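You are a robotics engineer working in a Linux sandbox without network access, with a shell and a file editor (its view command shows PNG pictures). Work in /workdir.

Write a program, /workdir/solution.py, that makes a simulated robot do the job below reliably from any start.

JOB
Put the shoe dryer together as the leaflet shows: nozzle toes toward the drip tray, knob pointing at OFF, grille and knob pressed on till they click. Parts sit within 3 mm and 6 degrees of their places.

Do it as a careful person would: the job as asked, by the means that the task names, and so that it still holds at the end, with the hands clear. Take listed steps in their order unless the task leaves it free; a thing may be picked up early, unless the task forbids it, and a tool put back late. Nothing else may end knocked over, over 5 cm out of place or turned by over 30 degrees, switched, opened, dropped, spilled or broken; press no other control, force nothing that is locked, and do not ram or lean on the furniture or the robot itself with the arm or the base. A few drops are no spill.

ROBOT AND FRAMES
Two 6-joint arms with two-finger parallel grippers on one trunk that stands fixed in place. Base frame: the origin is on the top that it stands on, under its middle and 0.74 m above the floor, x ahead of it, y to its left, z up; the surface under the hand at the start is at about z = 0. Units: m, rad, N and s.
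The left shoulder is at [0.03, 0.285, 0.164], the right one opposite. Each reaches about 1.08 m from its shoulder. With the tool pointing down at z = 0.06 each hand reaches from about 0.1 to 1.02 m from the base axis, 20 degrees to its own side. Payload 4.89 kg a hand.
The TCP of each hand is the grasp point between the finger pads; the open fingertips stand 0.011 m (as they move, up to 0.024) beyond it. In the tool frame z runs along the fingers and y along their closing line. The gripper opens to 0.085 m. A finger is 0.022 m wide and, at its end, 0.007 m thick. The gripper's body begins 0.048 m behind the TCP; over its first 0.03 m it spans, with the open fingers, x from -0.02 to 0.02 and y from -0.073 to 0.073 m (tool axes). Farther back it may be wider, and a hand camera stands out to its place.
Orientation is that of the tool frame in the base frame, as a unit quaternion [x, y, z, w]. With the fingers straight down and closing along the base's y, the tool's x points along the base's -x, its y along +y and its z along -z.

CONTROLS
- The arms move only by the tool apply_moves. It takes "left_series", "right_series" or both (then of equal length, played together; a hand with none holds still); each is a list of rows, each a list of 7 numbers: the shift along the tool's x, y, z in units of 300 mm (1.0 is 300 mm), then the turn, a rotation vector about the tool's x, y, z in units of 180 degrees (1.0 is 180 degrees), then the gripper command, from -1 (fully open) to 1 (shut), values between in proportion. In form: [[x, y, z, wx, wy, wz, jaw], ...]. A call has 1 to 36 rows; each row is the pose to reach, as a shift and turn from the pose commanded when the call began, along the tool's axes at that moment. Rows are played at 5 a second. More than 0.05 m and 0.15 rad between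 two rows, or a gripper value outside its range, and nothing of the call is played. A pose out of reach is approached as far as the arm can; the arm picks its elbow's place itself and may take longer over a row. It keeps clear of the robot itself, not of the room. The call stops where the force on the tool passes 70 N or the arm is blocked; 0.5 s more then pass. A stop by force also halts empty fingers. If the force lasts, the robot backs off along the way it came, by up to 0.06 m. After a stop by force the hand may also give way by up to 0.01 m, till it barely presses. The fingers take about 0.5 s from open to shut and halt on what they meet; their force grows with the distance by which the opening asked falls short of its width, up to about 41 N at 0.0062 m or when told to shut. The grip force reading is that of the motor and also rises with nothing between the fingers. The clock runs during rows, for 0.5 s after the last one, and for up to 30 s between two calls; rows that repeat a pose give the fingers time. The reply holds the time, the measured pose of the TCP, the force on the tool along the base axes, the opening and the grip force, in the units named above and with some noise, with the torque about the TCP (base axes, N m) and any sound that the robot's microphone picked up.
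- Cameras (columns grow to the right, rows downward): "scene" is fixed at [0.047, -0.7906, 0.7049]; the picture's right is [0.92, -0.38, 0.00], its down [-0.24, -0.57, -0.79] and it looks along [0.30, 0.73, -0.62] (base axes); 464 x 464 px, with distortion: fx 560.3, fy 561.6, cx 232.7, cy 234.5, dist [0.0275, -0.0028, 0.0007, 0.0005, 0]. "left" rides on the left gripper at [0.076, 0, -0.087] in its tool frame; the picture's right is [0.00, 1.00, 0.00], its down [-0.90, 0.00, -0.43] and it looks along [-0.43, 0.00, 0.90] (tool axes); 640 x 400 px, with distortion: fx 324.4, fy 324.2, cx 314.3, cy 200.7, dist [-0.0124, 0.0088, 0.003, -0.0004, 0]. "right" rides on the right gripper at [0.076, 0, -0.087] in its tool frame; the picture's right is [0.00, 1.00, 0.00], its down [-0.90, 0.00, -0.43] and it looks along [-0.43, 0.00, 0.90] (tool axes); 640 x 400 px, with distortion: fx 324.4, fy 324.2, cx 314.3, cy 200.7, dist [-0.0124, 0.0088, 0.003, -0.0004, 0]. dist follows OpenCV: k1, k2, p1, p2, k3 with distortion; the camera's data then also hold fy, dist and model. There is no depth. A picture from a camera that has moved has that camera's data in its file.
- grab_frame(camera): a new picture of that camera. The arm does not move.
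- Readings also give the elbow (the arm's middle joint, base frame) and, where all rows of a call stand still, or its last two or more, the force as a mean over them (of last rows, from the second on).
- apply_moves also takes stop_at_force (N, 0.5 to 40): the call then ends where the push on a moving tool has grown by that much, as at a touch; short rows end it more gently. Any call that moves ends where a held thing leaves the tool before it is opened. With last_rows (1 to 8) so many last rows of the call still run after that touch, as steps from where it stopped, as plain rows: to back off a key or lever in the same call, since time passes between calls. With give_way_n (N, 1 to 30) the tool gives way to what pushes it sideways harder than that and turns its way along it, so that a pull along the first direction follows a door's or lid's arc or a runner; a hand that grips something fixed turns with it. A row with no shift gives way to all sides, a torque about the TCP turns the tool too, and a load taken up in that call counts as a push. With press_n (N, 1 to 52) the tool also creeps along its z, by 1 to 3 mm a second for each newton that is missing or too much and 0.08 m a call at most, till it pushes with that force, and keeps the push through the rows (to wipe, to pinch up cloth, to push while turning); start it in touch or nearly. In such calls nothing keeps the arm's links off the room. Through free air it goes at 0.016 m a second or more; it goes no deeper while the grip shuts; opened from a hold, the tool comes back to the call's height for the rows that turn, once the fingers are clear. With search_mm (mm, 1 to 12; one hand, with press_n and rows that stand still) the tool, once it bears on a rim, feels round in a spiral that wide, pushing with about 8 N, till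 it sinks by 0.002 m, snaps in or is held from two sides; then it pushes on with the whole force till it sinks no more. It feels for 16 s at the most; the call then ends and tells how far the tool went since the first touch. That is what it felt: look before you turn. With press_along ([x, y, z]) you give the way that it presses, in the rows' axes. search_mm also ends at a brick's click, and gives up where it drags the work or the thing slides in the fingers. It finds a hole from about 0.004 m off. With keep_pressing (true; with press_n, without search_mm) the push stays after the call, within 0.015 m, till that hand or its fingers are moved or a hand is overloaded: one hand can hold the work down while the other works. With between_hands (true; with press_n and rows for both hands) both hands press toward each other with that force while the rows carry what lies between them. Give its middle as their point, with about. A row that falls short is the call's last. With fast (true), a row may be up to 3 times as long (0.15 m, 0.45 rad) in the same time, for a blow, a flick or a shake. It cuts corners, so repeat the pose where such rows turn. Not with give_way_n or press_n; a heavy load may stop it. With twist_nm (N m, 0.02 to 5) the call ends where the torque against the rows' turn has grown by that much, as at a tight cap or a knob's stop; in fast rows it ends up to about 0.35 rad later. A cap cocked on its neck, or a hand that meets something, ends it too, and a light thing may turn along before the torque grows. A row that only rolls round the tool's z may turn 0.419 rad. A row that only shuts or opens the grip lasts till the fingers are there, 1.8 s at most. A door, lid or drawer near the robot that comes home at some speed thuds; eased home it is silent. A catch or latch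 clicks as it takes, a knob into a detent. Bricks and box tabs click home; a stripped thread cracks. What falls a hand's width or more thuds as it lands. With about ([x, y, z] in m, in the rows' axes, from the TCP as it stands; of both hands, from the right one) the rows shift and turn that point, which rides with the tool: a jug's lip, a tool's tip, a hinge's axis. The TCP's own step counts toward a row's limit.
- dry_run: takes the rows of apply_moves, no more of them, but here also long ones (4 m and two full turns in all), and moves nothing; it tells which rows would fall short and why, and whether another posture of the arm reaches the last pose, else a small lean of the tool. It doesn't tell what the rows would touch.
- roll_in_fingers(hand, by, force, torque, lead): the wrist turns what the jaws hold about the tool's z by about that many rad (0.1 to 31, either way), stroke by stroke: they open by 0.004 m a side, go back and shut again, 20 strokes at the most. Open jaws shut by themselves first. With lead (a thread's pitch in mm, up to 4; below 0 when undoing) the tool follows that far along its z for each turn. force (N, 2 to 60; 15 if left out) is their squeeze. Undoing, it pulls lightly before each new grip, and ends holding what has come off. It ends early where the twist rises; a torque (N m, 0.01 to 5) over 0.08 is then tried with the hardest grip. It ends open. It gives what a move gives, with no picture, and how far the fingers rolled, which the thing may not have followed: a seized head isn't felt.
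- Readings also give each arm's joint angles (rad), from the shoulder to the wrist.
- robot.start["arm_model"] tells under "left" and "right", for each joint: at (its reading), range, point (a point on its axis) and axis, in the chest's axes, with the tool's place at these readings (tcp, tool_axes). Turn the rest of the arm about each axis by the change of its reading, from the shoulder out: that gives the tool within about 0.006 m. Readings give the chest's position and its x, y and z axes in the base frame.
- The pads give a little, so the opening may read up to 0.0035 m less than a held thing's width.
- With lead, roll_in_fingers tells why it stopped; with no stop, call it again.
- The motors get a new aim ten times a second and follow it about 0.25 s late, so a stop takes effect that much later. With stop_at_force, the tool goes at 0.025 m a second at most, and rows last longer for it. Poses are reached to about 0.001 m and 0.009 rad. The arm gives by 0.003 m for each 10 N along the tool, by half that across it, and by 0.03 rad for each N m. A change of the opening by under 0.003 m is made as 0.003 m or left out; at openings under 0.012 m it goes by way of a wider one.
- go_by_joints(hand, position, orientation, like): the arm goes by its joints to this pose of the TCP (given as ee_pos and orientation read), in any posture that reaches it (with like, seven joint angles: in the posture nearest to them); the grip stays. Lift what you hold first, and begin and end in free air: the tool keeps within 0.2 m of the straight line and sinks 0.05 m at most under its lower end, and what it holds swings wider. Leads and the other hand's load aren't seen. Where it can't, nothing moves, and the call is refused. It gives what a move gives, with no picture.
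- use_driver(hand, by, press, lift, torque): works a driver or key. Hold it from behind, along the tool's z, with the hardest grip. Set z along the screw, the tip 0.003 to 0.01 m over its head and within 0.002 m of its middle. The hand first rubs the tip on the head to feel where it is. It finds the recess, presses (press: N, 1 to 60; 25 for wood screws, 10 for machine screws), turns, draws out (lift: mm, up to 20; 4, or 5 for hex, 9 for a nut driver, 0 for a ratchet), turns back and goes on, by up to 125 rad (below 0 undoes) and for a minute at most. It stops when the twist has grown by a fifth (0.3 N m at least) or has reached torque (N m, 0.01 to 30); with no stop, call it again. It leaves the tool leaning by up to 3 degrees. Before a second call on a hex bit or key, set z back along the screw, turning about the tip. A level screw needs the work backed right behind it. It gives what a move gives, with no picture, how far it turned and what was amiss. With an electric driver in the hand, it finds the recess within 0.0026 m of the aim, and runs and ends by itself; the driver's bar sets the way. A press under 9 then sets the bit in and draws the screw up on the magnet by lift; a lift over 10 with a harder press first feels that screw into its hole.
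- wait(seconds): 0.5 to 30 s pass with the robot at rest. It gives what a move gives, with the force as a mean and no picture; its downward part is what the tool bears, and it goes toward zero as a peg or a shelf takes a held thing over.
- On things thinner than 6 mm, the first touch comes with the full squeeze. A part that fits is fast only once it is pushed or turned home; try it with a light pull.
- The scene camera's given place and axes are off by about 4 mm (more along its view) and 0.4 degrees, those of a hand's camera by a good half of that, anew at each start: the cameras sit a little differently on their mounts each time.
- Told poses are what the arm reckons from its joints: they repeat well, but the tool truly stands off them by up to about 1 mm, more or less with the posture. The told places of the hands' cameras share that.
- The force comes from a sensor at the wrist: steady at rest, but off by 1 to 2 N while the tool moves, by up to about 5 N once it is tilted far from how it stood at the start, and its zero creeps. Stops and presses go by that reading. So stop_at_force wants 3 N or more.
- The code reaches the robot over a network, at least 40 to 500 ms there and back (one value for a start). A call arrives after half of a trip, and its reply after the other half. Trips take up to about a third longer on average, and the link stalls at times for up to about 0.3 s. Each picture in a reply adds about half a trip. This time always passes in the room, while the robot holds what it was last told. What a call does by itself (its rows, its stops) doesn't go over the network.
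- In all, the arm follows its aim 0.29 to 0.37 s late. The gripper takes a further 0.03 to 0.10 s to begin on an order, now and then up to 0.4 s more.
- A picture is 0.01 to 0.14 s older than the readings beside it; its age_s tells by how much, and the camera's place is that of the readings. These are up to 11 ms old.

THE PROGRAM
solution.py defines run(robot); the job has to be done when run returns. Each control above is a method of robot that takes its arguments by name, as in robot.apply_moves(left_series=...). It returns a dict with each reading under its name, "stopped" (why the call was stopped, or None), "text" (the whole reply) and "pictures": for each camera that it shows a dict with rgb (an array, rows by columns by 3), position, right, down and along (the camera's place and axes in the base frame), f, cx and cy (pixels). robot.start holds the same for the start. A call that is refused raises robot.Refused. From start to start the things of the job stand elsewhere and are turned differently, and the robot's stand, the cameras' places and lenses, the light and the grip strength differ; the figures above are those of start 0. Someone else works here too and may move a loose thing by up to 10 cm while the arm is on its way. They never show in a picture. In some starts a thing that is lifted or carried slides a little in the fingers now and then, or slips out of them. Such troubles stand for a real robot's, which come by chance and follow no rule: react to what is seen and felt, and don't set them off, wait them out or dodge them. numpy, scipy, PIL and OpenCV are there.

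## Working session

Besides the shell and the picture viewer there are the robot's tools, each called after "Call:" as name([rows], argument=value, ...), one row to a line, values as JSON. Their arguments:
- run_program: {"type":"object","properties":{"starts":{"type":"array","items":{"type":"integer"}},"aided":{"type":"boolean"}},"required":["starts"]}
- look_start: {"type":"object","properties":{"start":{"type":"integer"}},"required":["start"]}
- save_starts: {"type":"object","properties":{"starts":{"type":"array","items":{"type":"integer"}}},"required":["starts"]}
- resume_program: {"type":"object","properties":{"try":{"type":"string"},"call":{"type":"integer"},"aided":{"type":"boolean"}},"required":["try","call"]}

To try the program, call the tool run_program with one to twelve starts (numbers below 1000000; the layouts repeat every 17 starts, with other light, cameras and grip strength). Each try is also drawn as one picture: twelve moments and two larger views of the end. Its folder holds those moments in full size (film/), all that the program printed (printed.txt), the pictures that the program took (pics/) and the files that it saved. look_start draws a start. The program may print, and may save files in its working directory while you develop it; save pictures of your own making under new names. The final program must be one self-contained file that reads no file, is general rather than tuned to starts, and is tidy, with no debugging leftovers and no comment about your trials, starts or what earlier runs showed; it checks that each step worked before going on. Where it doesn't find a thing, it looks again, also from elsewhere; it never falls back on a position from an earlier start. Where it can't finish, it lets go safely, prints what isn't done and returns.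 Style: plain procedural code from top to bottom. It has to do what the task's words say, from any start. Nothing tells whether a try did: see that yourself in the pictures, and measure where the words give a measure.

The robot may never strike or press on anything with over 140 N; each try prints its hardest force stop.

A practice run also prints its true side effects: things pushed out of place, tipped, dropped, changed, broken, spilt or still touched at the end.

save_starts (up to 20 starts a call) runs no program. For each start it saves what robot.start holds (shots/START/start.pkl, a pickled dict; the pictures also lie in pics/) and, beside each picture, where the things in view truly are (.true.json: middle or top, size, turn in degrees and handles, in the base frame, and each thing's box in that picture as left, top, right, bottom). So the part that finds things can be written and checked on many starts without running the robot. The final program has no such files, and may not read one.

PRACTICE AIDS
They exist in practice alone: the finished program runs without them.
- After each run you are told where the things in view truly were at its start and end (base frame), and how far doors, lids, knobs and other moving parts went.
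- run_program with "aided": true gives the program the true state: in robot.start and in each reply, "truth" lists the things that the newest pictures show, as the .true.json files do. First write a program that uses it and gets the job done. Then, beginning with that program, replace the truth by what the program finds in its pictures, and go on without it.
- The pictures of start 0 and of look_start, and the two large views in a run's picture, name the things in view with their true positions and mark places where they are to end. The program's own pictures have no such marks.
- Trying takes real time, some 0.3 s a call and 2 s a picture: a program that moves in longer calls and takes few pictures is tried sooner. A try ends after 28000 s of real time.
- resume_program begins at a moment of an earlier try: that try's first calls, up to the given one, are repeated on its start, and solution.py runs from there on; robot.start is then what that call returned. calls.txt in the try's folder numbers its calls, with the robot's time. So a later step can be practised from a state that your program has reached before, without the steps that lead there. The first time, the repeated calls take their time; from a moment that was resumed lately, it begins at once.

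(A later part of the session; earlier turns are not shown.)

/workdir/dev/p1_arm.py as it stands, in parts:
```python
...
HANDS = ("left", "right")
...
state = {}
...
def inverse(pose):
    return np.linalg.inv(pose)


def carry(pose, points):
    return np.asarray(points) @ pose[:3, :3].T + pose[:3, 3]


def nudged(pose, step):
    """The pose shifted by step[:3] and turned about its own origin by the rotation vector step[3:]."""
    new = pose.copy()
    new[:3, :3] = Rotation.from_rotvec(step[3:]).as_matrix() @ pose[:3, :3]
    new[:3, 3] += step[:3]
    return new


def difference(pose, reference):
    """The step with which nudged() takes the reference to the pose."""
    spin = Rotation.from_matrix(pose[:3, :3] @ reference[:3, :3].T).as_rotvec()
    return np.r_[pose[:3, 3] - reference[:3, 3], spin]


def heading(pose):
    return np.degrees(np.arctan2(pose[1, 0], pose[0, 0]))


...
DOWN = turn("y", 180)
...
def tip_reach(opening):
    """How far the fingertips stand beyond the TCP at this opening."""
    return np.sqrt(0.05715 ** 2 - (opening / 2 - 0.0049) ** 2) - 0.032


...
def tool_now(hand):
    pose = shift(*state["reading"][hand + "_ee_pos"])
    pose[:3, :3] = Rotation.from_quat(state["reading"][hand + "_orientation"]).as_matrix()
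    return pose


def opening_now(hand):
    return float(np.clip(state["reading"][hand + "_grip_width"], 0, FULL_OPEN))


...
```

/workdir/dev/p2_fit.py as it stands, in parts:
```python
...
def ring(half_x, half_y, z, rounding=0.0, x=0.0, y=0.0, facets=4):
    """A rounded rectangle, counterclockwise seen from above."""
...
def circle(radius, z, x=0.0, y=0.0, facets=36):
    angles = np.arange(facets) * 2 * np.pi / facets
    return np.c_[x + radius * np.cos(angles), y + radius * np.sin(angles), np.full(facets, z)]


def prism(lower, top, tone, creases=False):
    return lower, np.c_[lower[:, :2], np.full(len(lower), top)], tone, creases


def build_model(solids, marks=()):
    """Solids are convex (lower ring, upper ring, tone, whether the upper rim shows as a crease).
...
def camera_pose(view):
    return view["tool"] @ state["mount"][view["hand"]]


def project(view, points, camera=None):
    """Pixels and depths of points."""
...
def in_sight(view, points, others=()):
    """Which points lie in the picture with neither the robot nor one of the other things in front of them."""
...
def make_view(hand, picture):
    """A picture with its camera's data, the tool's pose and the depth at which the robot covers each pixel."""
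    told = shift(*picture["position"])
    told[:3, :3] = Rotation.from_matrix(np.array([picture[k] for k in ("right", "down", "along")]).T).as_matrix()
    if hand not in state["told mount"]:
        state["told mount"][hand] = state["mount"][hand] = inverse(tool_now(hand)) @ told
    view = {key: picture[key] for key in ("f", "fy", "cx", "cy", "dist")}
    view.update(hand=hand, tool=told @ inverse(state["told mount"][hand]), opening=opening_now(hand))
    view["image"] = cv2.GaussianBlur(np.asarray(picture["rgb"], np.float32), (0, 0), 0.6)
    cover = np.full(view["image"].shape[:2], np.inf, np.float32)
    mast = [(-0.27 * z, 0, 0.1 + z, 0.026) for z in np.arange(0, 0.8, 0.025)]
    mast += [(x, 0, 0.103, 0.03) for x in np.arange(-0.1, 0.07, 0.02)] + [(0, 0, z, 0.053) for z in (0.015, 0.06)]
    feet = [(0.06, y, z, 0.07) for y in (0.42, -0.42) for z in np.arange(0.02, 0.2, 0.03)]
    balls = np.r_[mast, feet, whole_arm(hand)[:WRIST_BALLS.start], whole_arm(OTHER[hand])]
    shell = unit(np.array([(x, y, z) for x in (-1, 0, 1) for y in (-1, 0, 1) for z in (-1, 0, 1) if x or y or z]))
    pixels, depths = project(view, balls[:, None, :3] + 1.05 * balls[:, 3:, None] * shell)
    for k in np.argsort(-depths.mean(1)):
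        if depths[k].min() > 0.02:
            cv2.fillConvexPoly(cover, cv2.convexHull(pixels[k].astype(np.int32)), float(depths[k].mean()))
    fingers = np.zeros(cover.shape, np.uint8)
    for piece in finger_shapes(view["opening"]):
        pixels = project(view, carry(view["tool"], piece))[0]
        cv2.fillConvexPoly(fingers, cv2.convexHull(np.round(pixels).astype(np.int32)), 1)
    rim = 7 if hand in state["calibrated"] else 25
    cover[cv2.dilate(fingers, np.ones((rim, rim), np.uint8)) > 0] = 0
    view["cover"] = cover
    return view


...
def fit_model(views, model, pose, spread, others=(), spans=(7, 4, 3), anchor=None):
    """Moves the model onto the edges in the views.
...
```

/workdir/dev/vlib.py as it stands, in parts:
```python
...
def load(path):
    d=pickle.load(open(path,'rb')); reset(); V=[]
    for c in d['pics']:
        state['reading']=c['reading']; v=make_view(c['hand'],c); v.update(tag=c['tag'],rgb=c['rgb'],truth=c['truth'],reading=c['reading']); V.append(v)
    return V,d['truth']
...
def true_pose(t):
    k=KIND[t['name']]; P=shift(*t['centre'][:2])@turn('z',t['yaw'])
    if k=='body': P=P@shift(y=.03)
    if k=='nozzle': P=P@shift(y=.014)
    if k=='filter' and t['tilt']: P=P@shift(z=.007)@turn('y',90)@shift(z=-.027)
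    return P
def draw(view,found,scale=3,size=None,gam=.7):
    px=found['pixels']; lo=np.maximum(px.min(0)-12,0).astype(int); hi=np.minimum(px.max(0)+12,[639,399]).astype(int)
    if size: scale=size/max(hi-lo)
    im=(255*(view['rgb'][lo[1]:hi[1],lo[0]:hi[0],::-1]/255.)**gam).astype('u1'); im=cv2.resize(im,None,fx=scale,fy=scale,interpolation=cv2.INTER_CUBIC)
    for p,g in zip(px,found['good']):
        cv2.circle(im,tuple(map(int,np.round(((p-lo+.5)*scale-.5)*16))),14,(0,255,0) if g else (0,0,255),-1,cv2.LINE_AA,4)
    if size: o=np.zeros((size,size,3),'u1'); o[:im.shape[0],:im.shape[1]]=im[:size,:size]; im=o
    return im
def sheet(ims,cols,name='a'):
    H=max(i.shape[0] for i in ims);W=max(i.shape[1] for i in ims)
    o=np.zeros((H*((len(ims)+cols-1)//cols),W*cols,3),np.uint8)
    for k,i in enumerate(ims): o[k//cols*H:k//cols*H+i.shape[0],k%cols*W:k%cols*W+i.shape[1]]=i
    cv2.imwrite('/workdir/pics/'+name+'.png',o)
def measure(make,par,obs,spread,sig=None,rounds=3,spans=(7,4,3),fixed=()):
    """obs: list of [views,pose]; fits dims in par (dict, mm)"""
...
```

```bash
cd /workdir; cat > dev/t1.py <<'EOF'
exec(open('/workdir/dev/vlib.py').read())
V,_=load(f'runs/010_start5/data.pkl')
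for h in HANDS:
    for v in V:
        if v['hand']==h:
            state['reading']=v['reading']; T=tool_now(h); print(h,v['tag'][:14].ljust(14),(difference(v['tool'],T)*1000).round(1),T[:3,3].round(3),round(heading(T@DOWN)))
EOF
python3 dev/t1.py
```

```text
left fingers        [ 0. -0. -0.  0.  0. -0.] [0.451 0.401 0.349] 0
left fingers        [ 0.1  0.   0.  -2.  -0.1  0.4] [0.451 0.401 0.349] 0
left fingers        [ 0.1 -0.  -0.   0.   0.  -0. ] [0.451 0.401 0.349] 0
left fingers        [ 0.1  0.   0.   0.  -0.1  0. ] [0.451 0.401 0.349] 0
left fingers        [ 0.1 -0.  -0.   0.   0.  -0. ] [0.451 0.401 0.349] 0
left held charcoal  [ 0.3  0.1 -0.2 -1.2 -0.2  0.4] [0.332 0.123 0.239] 0
left over charcoal  [ 0.2 -0.1 -0.1 -1.   1.8  0.6] [0.333 0.123 0.132] 0
left in charcoal fi [ 0.2  0.1 -0.3 -0.4  1.  -0.1] [0.334 0.124 0.091] -2
left in charcoal fi [ 0.4  0.1 -0.4 -2.5  0.1  0.1] [0.334 0.124 0.091] -1
left in charcoal fi [ 0.3 -0.2 -0.4 -2.2 -0.4  1.1] [0.334 0.124 0.091] 0
left in charcoal fi [ 0.3  0.2 -0.1 -1.2  0.4 -0.3] [0.334 0.124 0.091] 0
left after charcoal [ 0.1  0.1 -0.1 -0.9  0.5  0.4] [0.334 0.124 0.161] 0
left held air tube  [ 0.1  0.  -0.1 -1.4  1.2 -0.6] [0.334 0.173 0.239] 0
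left over air tube  [ 0.2  0.3 -0.3  0.7  1.6 -0.8] [0.332 0.173 0.16 ] 0
left in air tube    [ 0.3  0.1 -0.2 -1.9  0.8 -1. ] [0.332 0.175 0.133] 0
left in air tube    [ 0.1  0.   0.1 -0.9 -0.3  0.6] [0.333 0.174 0.133] 0
left in air tube    [ 0.1 -0.2 -0.4 -1.4  0.4 -1.8] [0.333 0.175 0.133] -1
left after air tube [ 0.4  0.1 -0.2  0.   0.7  0.7] [0.332 0.175 0.203] -1
left held air tube  [ 0.5 -0.8 -0.3  0.1 -0.4  0.6] [0.334 0.173 0.299] -180
left over air tube  [ 0.4 -0.4 -0.  -0.4 -0.3 -1.1] [0.333 0.173 0.245] -180
left in air tube    [ 0.5 -0.9 -0.1  0.1 -0.4  0.3] [0.336 0.17  0.219] 180
left in air tube    [ 0.3 -0.9 -0.3 -0.4 -1.2  0.3] [0.33  0.173 0.219] 178
left in air tube    [ 0.5 -0.9 -0.3 -1.2  0.4  0.7] [0.332 0.172 0.219] 179
left in air tube    [ 0.5 -1.  -0.3 -1.1 -2.1 -0.2] [0.33  0.172 0.218] -179
left after air tube [ 0.3 -0.8 -0.3  0.7 -1.7 -0.2] [0.33  0.172 0.288] -179
right fingers        [ 0. -0. -0.  0.  0. -0.] [ 0.431 -0.4    0.348] 0
right fingers        [-0.  -0.   0.   0.  -0.  -0.1] [ 0.431 -0.4    0.348] 0
right fingers        [ 0.  -0.   0.  -0.  -0.1  0. ] [ 0.431 -0.4    0.348] 0
right fingers        [ 0. -0. -0.  0.  0. -0.] [ 0.431 -0.4    0.348] 0
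right fingers        [-0.  -0.   0.   0.  -0.  -0.1] [ 0.431 -0.4    0.348] 0
right held fan wheel [-0.1 -0.1 -0.5 -0.5 -0.6 -0.8] [0.334 0.053 0.242] 0
right over fan wheel [-0.1 -0.5 -0.  -0.7  1.  -0.7] [0.333 0.053 0.088] 0
right in fan wheel   [-0.4 -0.3 -0.1 -0.4  0.6 -0.5] [0.332 0.054 0.064] 0
right in fan wheel   [-0.4 -0.6 -0.1 -1.1  0.3 -0.8] [0.332 0.054 0.063] 0
right in fan wheel   [-0.7 -0.1 -0.4  0.2  1.4  0. ] [0.332 0.053 0.064] 1
right after fan whee [-0.3 -0.2 -0.2  0.5  1.3 -0.3] [0.332 0.054 0.134] 1
right held timer kno [-0.3 -0.3 -0.2 -0.9 -1.4 -1.1] [ 0.322 -0.017  0.24 ] 0
right over timer kno [-0.4 -0.3 -0.1  0.5  1.1  0.7] [ 0.324 -0.017  0.106] 0
right in timer knob  [-0.4 -0.4 -0.2 -0.2 -0.4 -1.6] [ 0.322 -0.016  0.089] 0
right in timer knob  [-0.3 -0.3  0.4 -0.2 -0.6  0.4] [ 0.322 -0.016  0.089] 0
right in timer knob  [-0.6 -0.1  0.1  0.   0.8  0.2] [ 0.322 -0.016  0.089] 0
right after timer kn [-0.3  0.1 -0.1 -1.6  0.5  0.9] [ 0.322 -0.016  0.149] 0
right held fan grill [-0.5 -0.3  0.3  0.1 -0.6 -0.3] [0.333 0.053 0.24 ] 0
right over fan grill [-0.3 -0.7 -0.1 -0.1 -1.  -0.6] [0.333 0.053 0.106] 0
right in fan grille  [-0.3 -0.1  0.  -0.2  0.7 -0.6] [0.332 0.054 0.094] 1
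right in fan grille  [-0.3 -0.  -0.1 -0.5 -0.6  0. ] [0.333 0.054 0.094] 0
right in fan grille  [-0.1 -0.3  0.1 -0.7  0.1  0. ] [0.334 0.054 0.094] 1
right after fan gril [-0.5 -0.1 -0.1 -0.6  0.4 -0.6] [0.334 0.054 0.153] 1
right held drip tray [-0.1  0.6 -0.1 -1.2 -0.5 -1.5] [0.221 0.053 0.24 ] 90
right over drip tray [ 0.   0.4 -0.2 -1.  -1.6  0.4] [0.22  0.052 0.068] 90
right in drip tray   [ 0.1 -0.1  0.2 -2.6 -1.2 -0.4] [0.222 0.055 0.051] 89
right in drip tray   [ 0.2  0.4 -0.2 -0.9 -1.7 -2.2] [0.222 0.054 0.051] 90
right in drip tray   [-0.  -0.  -0.3 -1.7  0.6 -1. ] [0.222 0.054 0.051] 89
right in drip tray   [ 0.1  0.3 -0.1  0.3 -0.4  0.9] [0.222 0.057 0.056] 89
right after drip tra [ 0.   0.3 -0.1 -1.1  0.7  0.8] [0.222 0.057 0.126] 89
right held shoe nozz [-0.1 -0.2 -0.3 -1.   2.  -0.2] [0.333 0.173 0.36 ] 0
right over shoe nozz [-0.4 -0.4 -0.1 -1.2 -0.6 -0.4] [0.333 0.172 0.306] 0
right in shoe nozzle [-0.2 -0.2 -0.1 -1.5 -0.4 -1.5] [0.332 0.179 0.28 ] -1
right in shoe nozzle [-0.2 -0.  -0.2  1.3 -0.1 -1. ] [0.327 0.172 0.28 ] 0
right in shoe nozzle [-0.5 -0.3 -0.3 -0.6  1.2 -0.9] [0.333 0.177 0.3  ] 0
right in shoe nozzle [-0.4 -0.2 -0.1 -1.   0.4 -1.3] [0.328 0.179 0.28 ] 0
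right after shoe noz [-0.4 -0.2 -0.1 -0.3  0.6  1.2] [0.328 0.179 0.346] 0
right end            [ 0.1  0.   0.  -1.  -0.4 -0.8] [ 0.434 -0.399  0.347] 0
```

```bash
cd /workdir
python3 - <<'EOF'
s=open('dev/p2_fit.py').read()
s=s.replace('''    view.update(hand=hand, tool=told @ inverse(state["told mount"][hand]), opening=opening_now(hand))
''','''    view.update(hand=hand, tool=tool_now(hand), opening=opening_now(hand))
    view["tool"][:3, :3] = told[:3, :3] @ state["told mount"][hand][:3, :3].T
''')
open('dev/p2_fit.py','w').write(s)
EOF
cat > dev/m_fing.py <<'EOF'
exec(open('/workdir/dev/vlib.py').read())
V,_=load('runs/010_start5/data.pkl')
PAD=np.array([[0,0,1,0],[0,-1,0,0],[1,0,0,0],[0,0,0,1.]])   # model x = tool z, model z = tool x
def pads(w,gap=.0013,wide=.0063,L=.0375,dz=0):
    tip=tip_reach(w)+dz
    return build_model([prism(ring(L/2,wide/2,.0109,x=tip-L/2,y=s*(w/2+gap+wide/2)),.011,'pale') for s in(1,-1)])
ims=[]
for v in V:
    if v['tag']!='fingers': continue
    P=v['tool']@PAD
    r=fit_model([v],pads(v['opening']),P,[.003,.003,.003,.001,.001,.001],None,spans=(14,8,4,3))
    print(v['hand'],v['opening'],(difference(inverse(v['tool'])@r['pose'],PAD)*1000).round(2),round(r['support'],2))
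    f=r['each'][0]; print('   ',[(e,round(float(np.median(f['place'][(f['edge']==e)&f['good']])),2)) for e in np.unique(f['edge'][f['good']]).tolist()])
    ims.append(draw(v,f,size=380)[:200])
sheet(ims,5)
EOF
python3 dev/m_fing.py
```

```text
left 0.085 [ 0.06 -1.24  0.36 -0.2  -0.17  0.15] 0.48
    [(3, -1.06), (6, 0.01), (12, 0.74), (15, 0.06), (19, 0.01)]
left 0.0605 [-1.57 -0.57  2.15 -0.17 -0.13  0.2 ] 0.49
    [(1, -0.06), (3, -0.15), (6, -0.25), (12, 0.08), (15, 0.95), (19, -0.0)]
left 0.0403 [-2.03 -0.53  2.36 -0.29 -0.1   0.27] 0.48
    [(1, 0.0), (3, -0.48), (5, -0.24), (15, 0.4), (19, 0.02)]
left 0.0203 [-3.41 -0.51  3.85 -0.21 -0.07  0.1 ] 0.48
    [(1, -0.01), (3, -0.3), (15, 0.4), (19, -0.02)]
left 0.0 [-6.62 -1.09  7.17  0.06 -0.17  0.  ] 0.32
    [(3, -0.11), (10, -0.25), (12, 0.01), (15, -0.1), (22, -0.32)]
right 0.085 [-0.92  1.79  2.93  0.3  -0.01 -0.35] 0.65
    [(1, 0.04), (3, 0.34), (6, 0.81), (12, 0.3), (15, -0.32), (19, 0.02)]
right 0.06 [-0.23  2.33  2.06 -0.15 -0.04 -0.16] 0.47
    [(1, -0.01), (3, 0.1), (6, 0.32), (12, -0.03), (15, -0.13)]
right 0.04 [ 1.46  1.59  0.01 -0.18 -0.01 -0.16] 0.46
    [(3, 0.16), (6, -0.01), (12, -0.01), (15, -0.17)]
right 0.02 [-3.13  1.65  5.18 -0.04 -0.01 -0.13] 0.37
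    [(1, -0.01), (3, 0.32), (15, -0.28), (19, -0.0)]
right 0.0 [ 0.46  0.87  0.71 -0.2   0.   -0.  ] 0.25
    [(3, 0.01), (12, 0.01), (15, -0.01)]
```

View /workdir/pics/a.png

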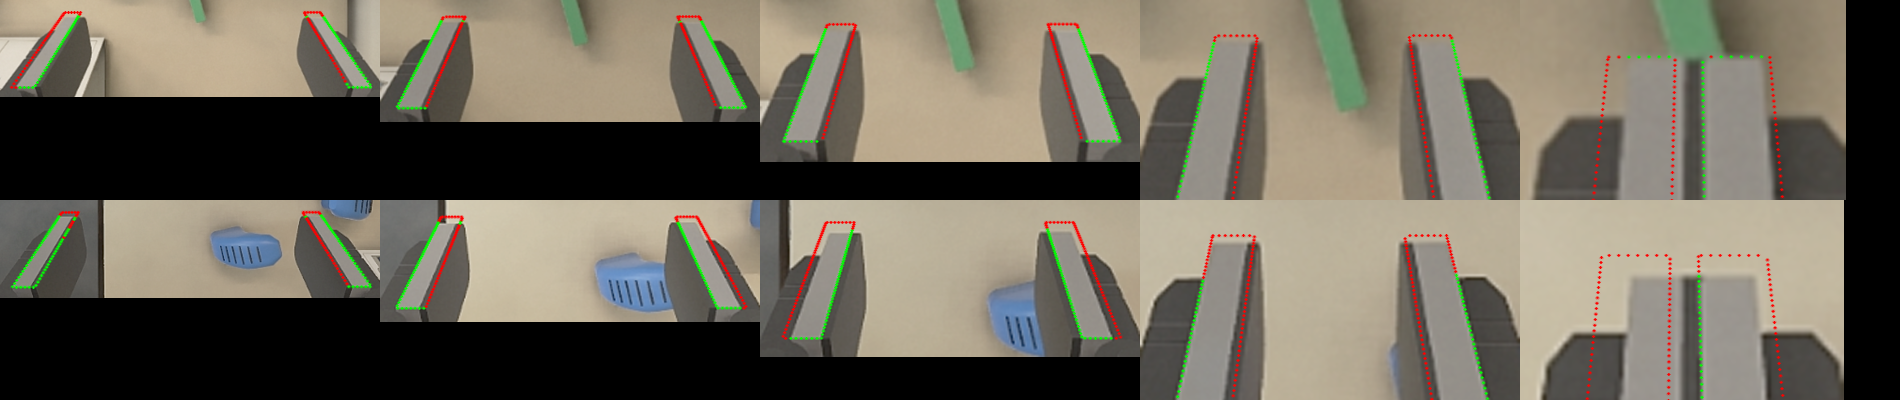

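```bash
cd /workdir; cat > dev/m_fing.py <<'EOF'
exec(open('/workdir/dev/vlib.py').read())
from scipy.optimize import least_squares
V,_=load('runs/010_start5/data.pkl')
PAD=np.array([[0,0,1,0],[0,-1,0,0],[1,0,0,0],[0,0,0,1.]])   # model x = tool z, model z = tool x
def pads(w,gap=.0012,wide=.005,L=.034,dz=-.001,tilt=0,k=0):
    tip=tip_reach(w)+dz+k*(tip_reach(w)-.011)
    S=[]
    for s in(1,-1):
        r=ring(L/2,wide/2,.0109,x=tip-L/2,y=s*(w/2+gap+wide/2)); r[:,1]+=s*tilt*(r[:,0]-tip+L/2); S.append(prism(r,.011,'pale'))
    return build_model(S)
F=[v for v in V if v['tag']=='fingers' and v['opening']>.01]
par=np.array([1.2,5,34,-1,0,0]); D={h:np.zeros(6) for h in HANDS}
for it in range(3):
    obs=[]; ims=[]
    for v in F:
        P=v['tool']@nudged(PAD,D[v['hand']]); m=pads(v['opening'],*par/1000)
        r=fit_model([v],m,P,[.003,.003,.003,.001,.001,.001] if it==0 else [.0003]*3+[.001]*3,None,spans=(14,8,4,3) if it==0 else (3,))
        f=r['each'][0]; g=f['good']; e=f['edge'][g]; t=(np.linalg.norm(f['local'][g]-m['from'][e],axis=1)/np.linalg.norm(m['to'][e]-m['from'][e],axis=1))[:,None]
        obs.append((v,e,t,(f['pixels']+f['place'][:,None]*f['normal'])[g],f['normal'][g])); ims.append(draw(v,f,size=380)[:200])
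    def res(x):
        out=[]
        for v,e,t,px,n in obs:
            m=pads(v['opening'],*np.r_[x[:3],-1,x[4:6]]/1000); d=x[6:12] if v['hand']=='left' else x[12:]
            out.append(((project(v,carry(v['tool']@nudged(PAD,d/1000),m['from'][e]*(1-t)+m['to'][e]*t))[0]-px)*n).sum(1))
        return np.concatenate(out+[x[6:]/4,x[3:4]+1])
    s=least_squares(res,np.r_[par,D['left']*1000,D['right']*1000],loss='soft_l1',f_scale=.3,x_scale='jac'); par=s.x[:6]; D={'left':s.x[6:12]/1000,'right':s.x[12:]/1000}
    print(s.x.round(2),s.fun.std())
for v in F:
    P=v['tool']@nudged(PAD,D[v['hand']]); r=fit_model([v],pads(v['opening'],*par/1000),P,[.003,.003,.003,.0001,.0001,.0001],None,spans=(4,3))
    print(v['hand'],v['opening'],(difference(inverse(v['tool'])@r['pose'],PAD)*1000).round(2),round(r['support'],2))
sheet(ims,4)
EOF
python3 dev/m_fing.py
```

```text
[  1.63   5.01  34.25  -1.     0.96 -36.02   0.25  -0.53  -2.32  -1.89
 -13.65   2.68   0.4    1.63  -0.68  -3.84  -2.3   -6.35] 0.23266828375553106
[  1.63   5.01  34.24  -1.     1.07 -36.81   0.26  -0.53  -2.33  -1.89
 -12.97   2.42   0.41   1.63  -0.68  -3.97  -2.26  -6.37] 0.2338329164247085
[  1.63   5.01  34.24  -1.     1.04 -37.04   0.26  -0.53  -2.33  -1.91
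 -12.82   2.39   0.41   1.63  -0.68  -3.99  -2.15  -6.35] 0.23432939337267433
left 0.085 [  0.39  -0.54  -2.48  -1.91 -12.82   2.39] 0.99
left 0.0605 [  0.06  -0.54  -2.05  -1.91 -12.82   2.39] 0.98
left 0.0403 [  0.26  -0.53  -2.35  -1.91 -12.82   2.39] 0.99
left 0.0203 [  0.24  -0.53  -2.33  -1.91 -12.82   2.39] 1.0
right 0.085 [ 0.38  1.62 -0.66 -3.99 -2.16 -6.35] 0.99
right 0.06 [ 0.4   1.64 -0.61 -3.99 -2.15 -6.35] 0.9
right 0.04 [ 0.46  1.63 -0.71 -3.99 -2.15 -6.35] 0.82
right 0.02 [ 0.54  1.62 -0.89 -3.99 -2.15 -6.35] 0.82
```

View /workdir/pics/a.png

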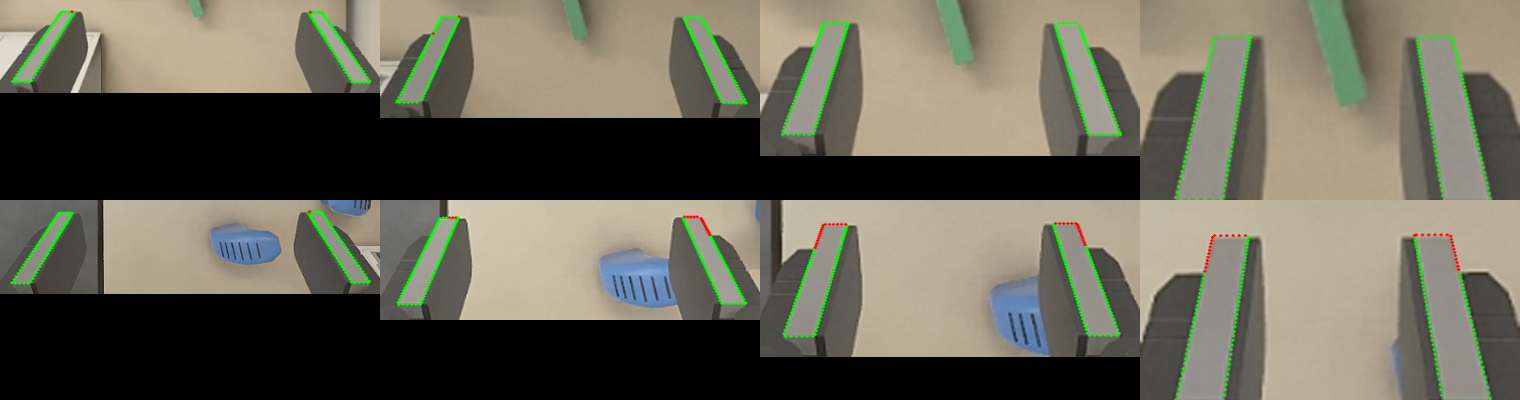

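```bash
cd /workdir; cat > dev/m_cal.py <<'EOF'
exec(open('/workdir/dev/vlib.py').read())
PAD=np.array([[0,0,1,0],[0,-1,0,0],[1,0,0,0],[0,0,0,1.]])
def mkpads(y=.0467,x=-.0071): return build_model([prism(ring(.0171,.0025,.0109,x=x,y=s*y),.011,'pale') for s in(1,-1)])
def mkbody(p):
    S=[prism(ring(p['a'],p['b'],0,p['r']),p['H'],'pale'),prism(ring(p['la'],(p['ly']-.055)/2,0,y=-(p['ly']+.055)/2),p['lh'],'pale')]
    S+=[prism(ring(p['sa'],p['sb'],p['H'],p['sr'],x=s*p['sx']),p['sh'],'dark') for s in(1,-1)]
    M=[(ring(p['fa'],p['fb'],p['H'],x=p['fx']),'dark'),(circle(p['wr'],p['H']),'dark')]
    return build_model(S,M)
BP=dict(a=160,b=60,r=12,H=60,la=148.6,ly=120,lh=24,sa=14.1,sb=22.2,sr=5.4,sx=120,sh=80,fa=7.5,fb=35.5,fx=-70,wr=35.8)
def calib(h,views,B,body,pads,usef=True,spans=(12,7,4,3)):
    for rnd in range(2):
        mount=state['mount'][h]; told=state['told mount'][h]
        A=np.diag(1/np.square([.003]*3+[.005]*3+[.01,.01,.03])); b=-A@np.r_[difference(mount,told),0,0,0]; out=[]
        for k,v in enumerate(views):
            T=[(body,B,(),[.004,.004,.004,.015,.015,.015],[.0004,.0004,.0005,.004,.004,.001])]
            if k<4 and usef: T.append((pads,v['tool']@PAD,None,[.003]*3+[.006]*3,[.0002]*3+[.012]*3))
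            for m,P,oth,spread,noise in T:
                r=fit_model([v],m,P,spread,oth,spans if rnd==0 else (4,3))
                if r['support']<.4 or r['seen']<.4: continue
                R=v['tool'][:3,:3]; arm=P[:3,3]-camera_pose(v)[:3,3]
                J=np.zeros((6,9)); J[:3,:3]=J[3:,3:6]=-R; J[:3,3:6]=-np.cross(R.T,arm).T
                if m is body: J[[0,1,5],[6,7,8]]=1
                W=np.linalg.inv(np.linalg.inv(r['information']+np.eye(6))+np.diag(np.square(noise)))
                y=difference(r['pose'],P); A+=J.T@W@J; b+=J.T@W@y; out.append((m is body,y,J,r))
        d=np.linalg.solve(A,b); state['mount'][h]=nudged(mount,d[:6]); B=nudged(B,np.array([d[6],d[7],0,0,0,d[8]]))
    return B,[(ib,y-J@d,r) for ib,y,J,r in out]
RUNS=['007_start0','007_start9','007_start13']+[f'008_start{k}' for k in(1,2,3,4,5,6,7,8,10,11,12,16)]
if __name__=='__main__' and len(sys.argv)>1:
  body=mkbody({k:v/1000 for k,v in BP.items()}); pads=mkpads(); FF=[]; RR=[]
  for f in RUNS:
    V,T=load(f'runs/{f}/data.pkl'); P=true_pose([t for t in T if t['name']=='dryer body'][0])
    for h in HANDS:
        vs=[v for v in V if v['hand']==h and v['tag'] in('s','body')]
        B,out=calib(h,vs,P,body,pads,sys.argv[1]=='f')
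        r=[fit_model([v],pads,v['tool']@PAD,[.003]*3+[.0001]*3,None,(12,7,4,3)) for v in vs[:4]]
        fo=np.median([difference(inverse(v['tool'])@x['pose'],PAD)[:3] for v,x in zip(vs,r)],0)*1000; FF.append(fo)
        res=np.array([o[1] for o in out if o[0]])*1000; RR+=list(res)
        print(f[4:],h[0],'mount',(difference(state['mount'][h],state['told mount'][h])*1000).round(1),'body',(difference(B,P)*1000)[[0,1,5]].round(1),'fing',fo.round(2),np.round([x['support'] for x in r],1).min(),len(res),res.std(0).round(1),np.mean([o[2]['support'] for o in out if o[0]]).round(2))
  print(np.mean(FF,0),np.std(FF,0),np.mean(RR,0),np.std(RR,0))
EOF
time python3 dev/m_cal.py n
```

```text
start0 l mount [ 1.3 -0.3 -4.9 -1.9 -3.9 -1. ] body [-0.4 -0.2 -5.5] fing [ 0.63 -0.04 -3.58] 0.9 7 [0.3 0.6 0.3 6.4 2.7 1.6] 1.0
start0 r mount [ 0.4  0.4  2.8  0.8 -6.9  0.7] body [-0.4  0.2 -5.2] fing [ 0.71  0.24 -3.07] 0.8 7 [0.2 0.7 0.6 2.5 4.  0.4] 0.98
start9 l mount [-1.5 -2.5  4.7  1.  -6.5  0.6] body [-1.3 -0.5  5.7] fing [ 1.11 -0.04 -3.59] 0.8 8 [0.5 0.6 0.6 4.4 5.8 0.7] 0.99
start9 r mount [ 1.6  0.4 -4.1 -1.7 -3.3  3.4] body [-0.6 -0.1  6.1] fing [ 0.61  0.06 -3.24] 0.8 6 [0.5 0.1 0.3 1.3 6.6 0.6] 1.0
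start13 l mount [-0.  -0.  -0.7  2.2 -5.3  0.9] body [-0.5 -0.   0.3] fing [ 0.66  0.09 -3.59] 0.8 7 [0.1 0.4 0.3 3.4 2.2 1. ] 0.99
start13 r mount [ 2.5  0.2 -2.3  2.5  2.1 -0.1] body [-0.6  0.1  0.3] fing [ 0.36  0.27 -3.34] 0.8 6 [0.2 0.1 0.3 0.6 2.8 0.6] 1.0
start1 l mount [ 0.1  0.5 -1.1 -1.6 -0.9  2.9] body [ 0.1 -0.5 -5.9] fing [ 0.52  0.25 -3.8 ] 0.7 7 [0.4 0.4 0.6 2.6 3.5 0.6] 0.99
start1 r mount [-0.1  1.2 -5.   1.8 -5.8  4. ] body [-0.1 -0.6 -5.9] fing [ 0.28  0.17 -3.42] 0.8 6 [0.3 0.2 0.2 1.  3.8 0.5] 1.0
start2 l mount [ 2.   2.6 -2.7  2.8  1.3 -0.5] body [ 0.4  0.4 -3.4] fing [ 0.86  0.01 -4.04] 0.9 7 [0.5 0.6 0.5 5.5 3.7 2.8] 0.98
start2 r mount [ 4.5  2.6 -4.6 -1.1 -1.3 -2.3] body [ 0.1  0.3 -4.4] fing [ 0.47  0.32 -3.37] 0.8 7 [0.2 0.6 0.6 2.7 2.6 1.6] 0.99
start3 l mount [ 3.8 -1.6  0.4 -4.6 -1.2  2.2] body [ 0.4 -1.2 -3.1] fing [ 0.54  0.29 -3.6 ] 0.9 7 [0.5 1.3 1.1 5.4 4.3 1.2] 0.98
start3 r mount [-0.3  1.2 -2.5  0.3  1.2 -2.6] body [ 0.7 -0.3 -2.2] fing [ 0.53 -0.06 -3.77] 0.7 7 [0.3 0.5 0.8 3.7 3.9 1.3] 1.0
start4 l mount [-3.3  0.1  0.6 -3.5  1.2  1.5] body [0.2 0.3 1.2] fing [ 0.74  0.13 -3.98] 0.7 7 [0.4 0.7 0.3 5.5 3.5 2. ] 0.99
start4 r mount [ 3.   0.5 -4.3 -2.6  1.9  1.5] body [-0.6 -0.   0.6] fing [ 0.63  0.19 -3.58] 0.8 7 [0.3 0.6 0.6 3.2 3.4 0.8] 0.99
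start5 l mount [ 0.4  0.2 -2.2  0.8  3.3 -1.9] body [ 0.3 -0.4 -0.2] fing [ 0.74 -0.01 -4.18] 0.6 7 [0.3 0.3 0.4 2.5 1.8 0.7] 0.99
start5 r mount [-0.2 -0.4 -3.1  6.2 -0.1  6.7] body [-0.4  0.4 -0.8] fing [ 0.32  0.26 -3.28] 0.9 6 [0.2 0.1 0.2 1.1 2.  0.5] 0.99
start6 l mount [ 0.7  0.3 -4.1 -3.1  2.7 -1.2] body [-0.4 -0.4 -4. ] fing [ 0.38 -0.72 -3.66] 0.9 7 [ 0.2  1.1  0.3 16.6  3.4  1. ] 0.99
start6 r mount [-0.  -0.2 -2.2 -1.9 -3.3  0.3] body [-0.3  0.  -2.8] fing [ 0.04 -0.08 -2.57] 0.8 7 [0.2 0.4 0.3 1.9 1.6 1.2] 0.98
start7 l mount [-1.4  1.4 -0.1 -2.8 -1.1  2.6] body [-0.7 -0.8 -1.4] fing [ 0.98  0.23 -3.52] 0.9 7 [0.2 0.5 0.4 4.5 2.6 2.4] 0.98
start7 r mount [-0.1 -2.2  1.8  1.2 -4.2  4.2] body [-0.7 -0.5 -0.7] fing [ 0.65  0.2  -3.31] 0.9 7 [0.3 0.6 0.4 2.1 3.  1.1] 0.99
start8 l mount [ 0.2  0.7 -2.5 -0.9  0.3  6.2] body [0.3 0.6 4.2] fing [ 0.02 -0.05 -3.88] 0.8 6 [0.5 0.4 0.5 7.6 3.6 0.5] 1.0
start8 r mount [ 2.3  1.1 -0.4  2.8  0.9  1.3] body [1.7 0.7 4.7] fing [-0.22  0.53 -3.01] 0.9 7 [0.3 1.2 0.7 9.7 2.  0.7] 0.98
start10 l mount [ 0.3  2.1  0.2 -3.1 -1.6  1.2] body [-0.7 -0.3  3.4] fing [ 0.75  0.09 -3.8 ] 0.9 7 [0.3 0.7 0.4 4.9 3.5 2.1] 0.99
start10 r mount [ 0.7 -1.9 -3.5 -1.3 -4.5 -0.8] body [-0.8 -0.7  1.9] fing [ 0.76 -0.23 -3.29] 0.9 7 [0.4 1.  1.1 3.3 3.6 0.9] 0.98
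start11 l mount [ 1.7 -0.9 -1.3  0.9 -2.6  2. ] body [-0.7  0.4 -2.4] fing [ 1.29 -0.17 -3.21] 0.8 6 [ 1.6  0.5  0.5  4.3 23.6  1. ] 0.94
start11 r mount [ 0.4  1.9 -1.1  3.2 -1.5 -2. ] body [ 0.2  0.8 -3.8] fing [ 0.1  -0.12 -3.42] 0.8 9 [0.7 0.6 0.4 2.2 5.6 1. ] 0.95
start12 l mount [ 1.3 -1.6  1.8  3.4 -1.9  3.5] body [-0.6 -0.2  5. ] fing [ 0.93  0.22 -3.52] 0.9 8 [0.5 0.3 0.5 2.5 4.4 0.7] 0.99
start12 r mount [ 0.8  1.9 -1.7 -2.  -1.9  1.3] body [-0.5 -0.   5.2] fing [ 0.47  0.35 -3.22] 0.8 6 [0.4 0.1 0.4 0.9 3.7 0.3] 0.99
start16 l mount [ 1.4 -1.5 -4.5 -1.8 -2.1 -0.9] body [-0.7 -1.  -1.8] fing [ 0.43 -0.23 -3.88] 0.7 5 [0.2 0.3 0.3 2.8 2.2 0.7] 0.99
start16 r mount [-1.7  0.1  1.   0.5 -5.6  0. ] body [-0.2  0.   0.7] fing [-0.22  0.06 -3.25] 0.8 4 [0.2 0.2 0.1 1.  1.  0.2] 0.99
[ 0.53590444  0.07361441 -3.49850615] [0.34818253 0.23214414 0.33554328] [-7.43015522e-02 -3.30256815e-03 -2.14865852e-01 -9.29491706e-01
  6.42545727e+00  1.63671957e-01] [0.45475941 0.64168468 0.53821569 6.24335027 6.39261311 1.24907448]
real	0m6.896s
user	0m6.591s
sys	0m0.325s
```

```bash
cd /workdir; cat > dev/t1.py <<'EOF'
exec(open('/workdir/dev/vlib.py').read())
import cv2
ims=[]
for k in (12,13,14,15):
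    c=pickle.load(open(f'runs/006_start5/body{k}.pkl','rb')); ims.append(cv2.resize(np.ascontiguousarray(c['rgb'][::-1,::-1,::-1]),None,fx=1.4,fy=1.4,interpolation=cv2.INTER_CUBIC))
sheet(ims,2)
EOF
python3 dev/t1.py
```

```text
(no output)
```

View /workdir/pics/a.png

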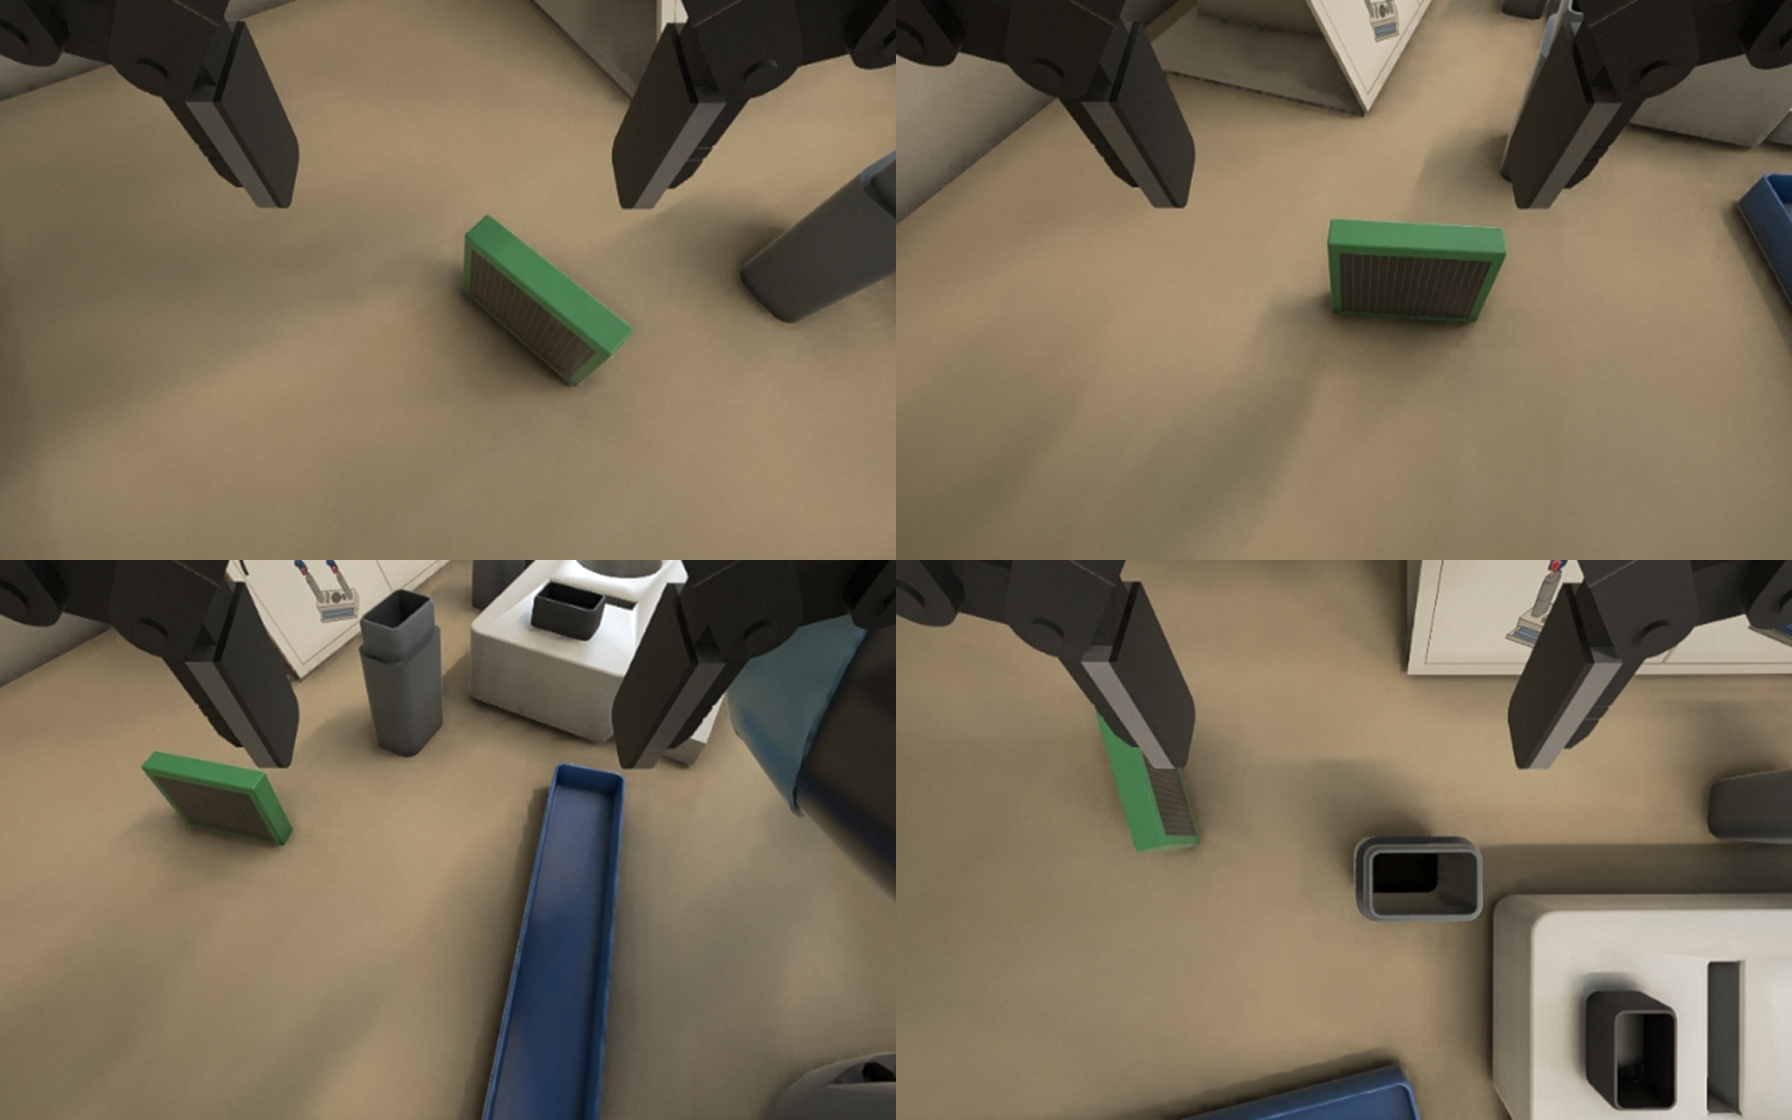

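```bash
cd /workdir; cat >> dev/vlib.py <<'EOF'
_cp=camera_pose
def camera_pose(view): return view['camera'] if 'camera' in view else _cp(view)
RUNS=['007_start0','007_start9','007_start13']+[f'008_start{k}' for k in(1,2,3,4,5,6,7,8,10,11,12,16)]
EOF
cat > dev/m_body2.py <<'EOF'
sys_argv=[]
import sys; sys.argv=sys.argv[:1]
exec(open('/workdir/dev/m_cal.py').read())
def mkbody(p):
    c=p['c']; R=lambda i,z: ring(p['a']-i,p['b']-i,z,p['r']-i)
    S=[(R(0,p['z0']),R(0,p['H']-c),'pale',False),(R(0,p['H']-c),R(c,p['H']),'pale',False),prism(ring(p['la'],(p['ly']-.055)/2,p['z1'],y=-(p['ly']+.055)/2),p['lh'],'pale')]
    S+=[prism(ring(p['sa'],p['sb'],p['sz'],p['sr'],x=s*p['sx']),p['sh'],'dark') for s in(1,-1)]
    M=[(ring(p['fa'],p['fb'],p['fz'],x=p['fx']),'dark'),(circle(p['wr'],p['wz']),'dark')]
    return build_model(S,M)
BP.update(c=1.5,z0=0,z1=0,sz=60.1,fz=60.1,wz=60.1,H=59.5)
data=[]
for f in RUNS:
    V,T=load(f'runs/{f}/data.pkl'); data.append((V,true_pose([t for t in T if t['name']=='dryer body'][0]),dict(state['told mount'])))
fx,fz=.0003,-.0094
for it in range(3):
    body=mkbody({k:v/1000 for k,v in BP.items()}); obs=[]; MM=[]; RR=[]; RF=[]
    pads=build_model([prism(ring(.0171,.0025,.0109+fx,x=fz,y=s*.0467),.011+fx,'pale') for s in(1,-1)])
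    for V,P,told in data:
        state['told mount']=dict(told); state['mount']=dict(told)
        for h in HANDS:
            vs=[v for v in V if v['hand']==h and v['tag'] in('s','body')]
            for v in vs: v.pop('camera',None)
            B,out=calib(h,vs,P,body,pads); MM.append(difference(state['mount'][h],told[h])*1000); RR+=[o[1]*1000 for o in out if o[0]]; RF+=[np.r_[o[2]['pose'][:3,:3].T@o[1][:3],0]*1000 for o in out if not o[0]]
            for v in vs:
                v['camera']=_cp(v)
                if in_sight(v,carry(B,body['corners'])).mean()>.7: obs.append([[v],B])
    print('mount',np.mean(MM,0).round(2),np.std(MM,0).round(2),'res',np.mean(RR,0).round(2),np.std(RR,0).round(2),'f',np.mean(RF,0).round(2),np.std(RF,0).round(2),len(obs))
    measure(mkbody,BP,obs,[.0005,.0005,.0002,.0005,.0005,.002],rounds=2,fixed=('sx',),sig=1,spans=(4,3))
EOF
time python3 dev/m_body2.py
```

```text
mount [ 0.21 -0.06 -0.21 -0.72 -1.07  1.13] [1.56 1.33 2.3  3.5  3.96 2.4 ] res [-0.07 -0.02 -0.2  -0.34  3.03  0.15] [0.48 0.68 1.11 7.83 6.51 1.64] f [-0.01 -0.01 -0.01  0.  ] [0.41 0.1  0.1  0.  ] 89
a=159.83(0.04) b=59.85(0.02) r=11.89(0.07) H=60.01(0.71) la=148.03(0.06) ly=119.98(0.05) lh=24.28(0.10) sa=14.45(0.04) sb=22.50(0.03) sr=6.12(0.10) sh=77.43(0.08) fa=7.37(0.02) fb=35.43(0.04) fx=-69.95(0.04) wr=35.89(0.02) c=0.99(0.71) z0=4.00(0.19) z1=0.07(1.00) sz=60.09(0.10) fz=59.09(0.13) wz=58.78(0.09) support 0.98
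mount [ 0.2  -0.03 -0.25 -0.57 -1.04  1.14] [1.54 1.32 2.29 3.35 4.01 2.18] res [-0.02 -0.01 -0.13 -0.45  1.09  0.09] [0.38 0.31 0.71 3.3  4.74 0.92] f [-0.05 -0.02  0.    0.  ] [0.42 0.15 0.17 0.  ] 89
a=159.80(0.04) b=59.83(0.02) r=11.85(0.07) H=60.07(0.71) la=147.95(0.06) ly=119.98(0.05) lh=24.36(0.10) sa=14.52(0.04) sb=22.51(0.03) sr=6.18(0.10) sh=77.14(0.07) fa=7.36(0.02) fb=35.41(0.04) fx=-69.94(0.04) wr=35.89(0.02) c=0.93(0.71) z0=4.45(0.18) z1=0.17(1.00) sz=60.15(0.09) fz=59.06(0.12) wz=58.78(0.08) support 0.98
mount [ 0.21 -0.02 -0.26 -0.55 -1.09  1.14] [1.53 1.31 2.3  3.26 3.96 2.15] res [-0.01 -0.01 -0.11 -0.46  0.76  0.1 ] [0.37 0.29 0.66 3.06 4.46 0.91] f [-0.04 -0.02 -0.    0.  ] [0.42 0.14 0.16 0.  ] 89
a=159.80(0.04) b=59.83(0.02) r=11.84(0.07) H=60.08(0.71) la=147.94(0.06) ly=119.97(0.05) lh=24.39(0.10) sa=14.53(0.04) sb=22.52(0.03) sr=6.20(0.10) sh=77.07(0.07) fa=7.36(0.02) fb=35.41(0.04) fx=-69.94(0.04) wr=35.89(0.02) c=0.92(0.71) z0=4.48(0.18) z1=0.27(1.00) sz=60.17(0.09) fz=59.03(0.13) wz=58.80(0.08) support 0.98
real	0m25.370s
user	0m23.974s
sys	0m1.572s
```

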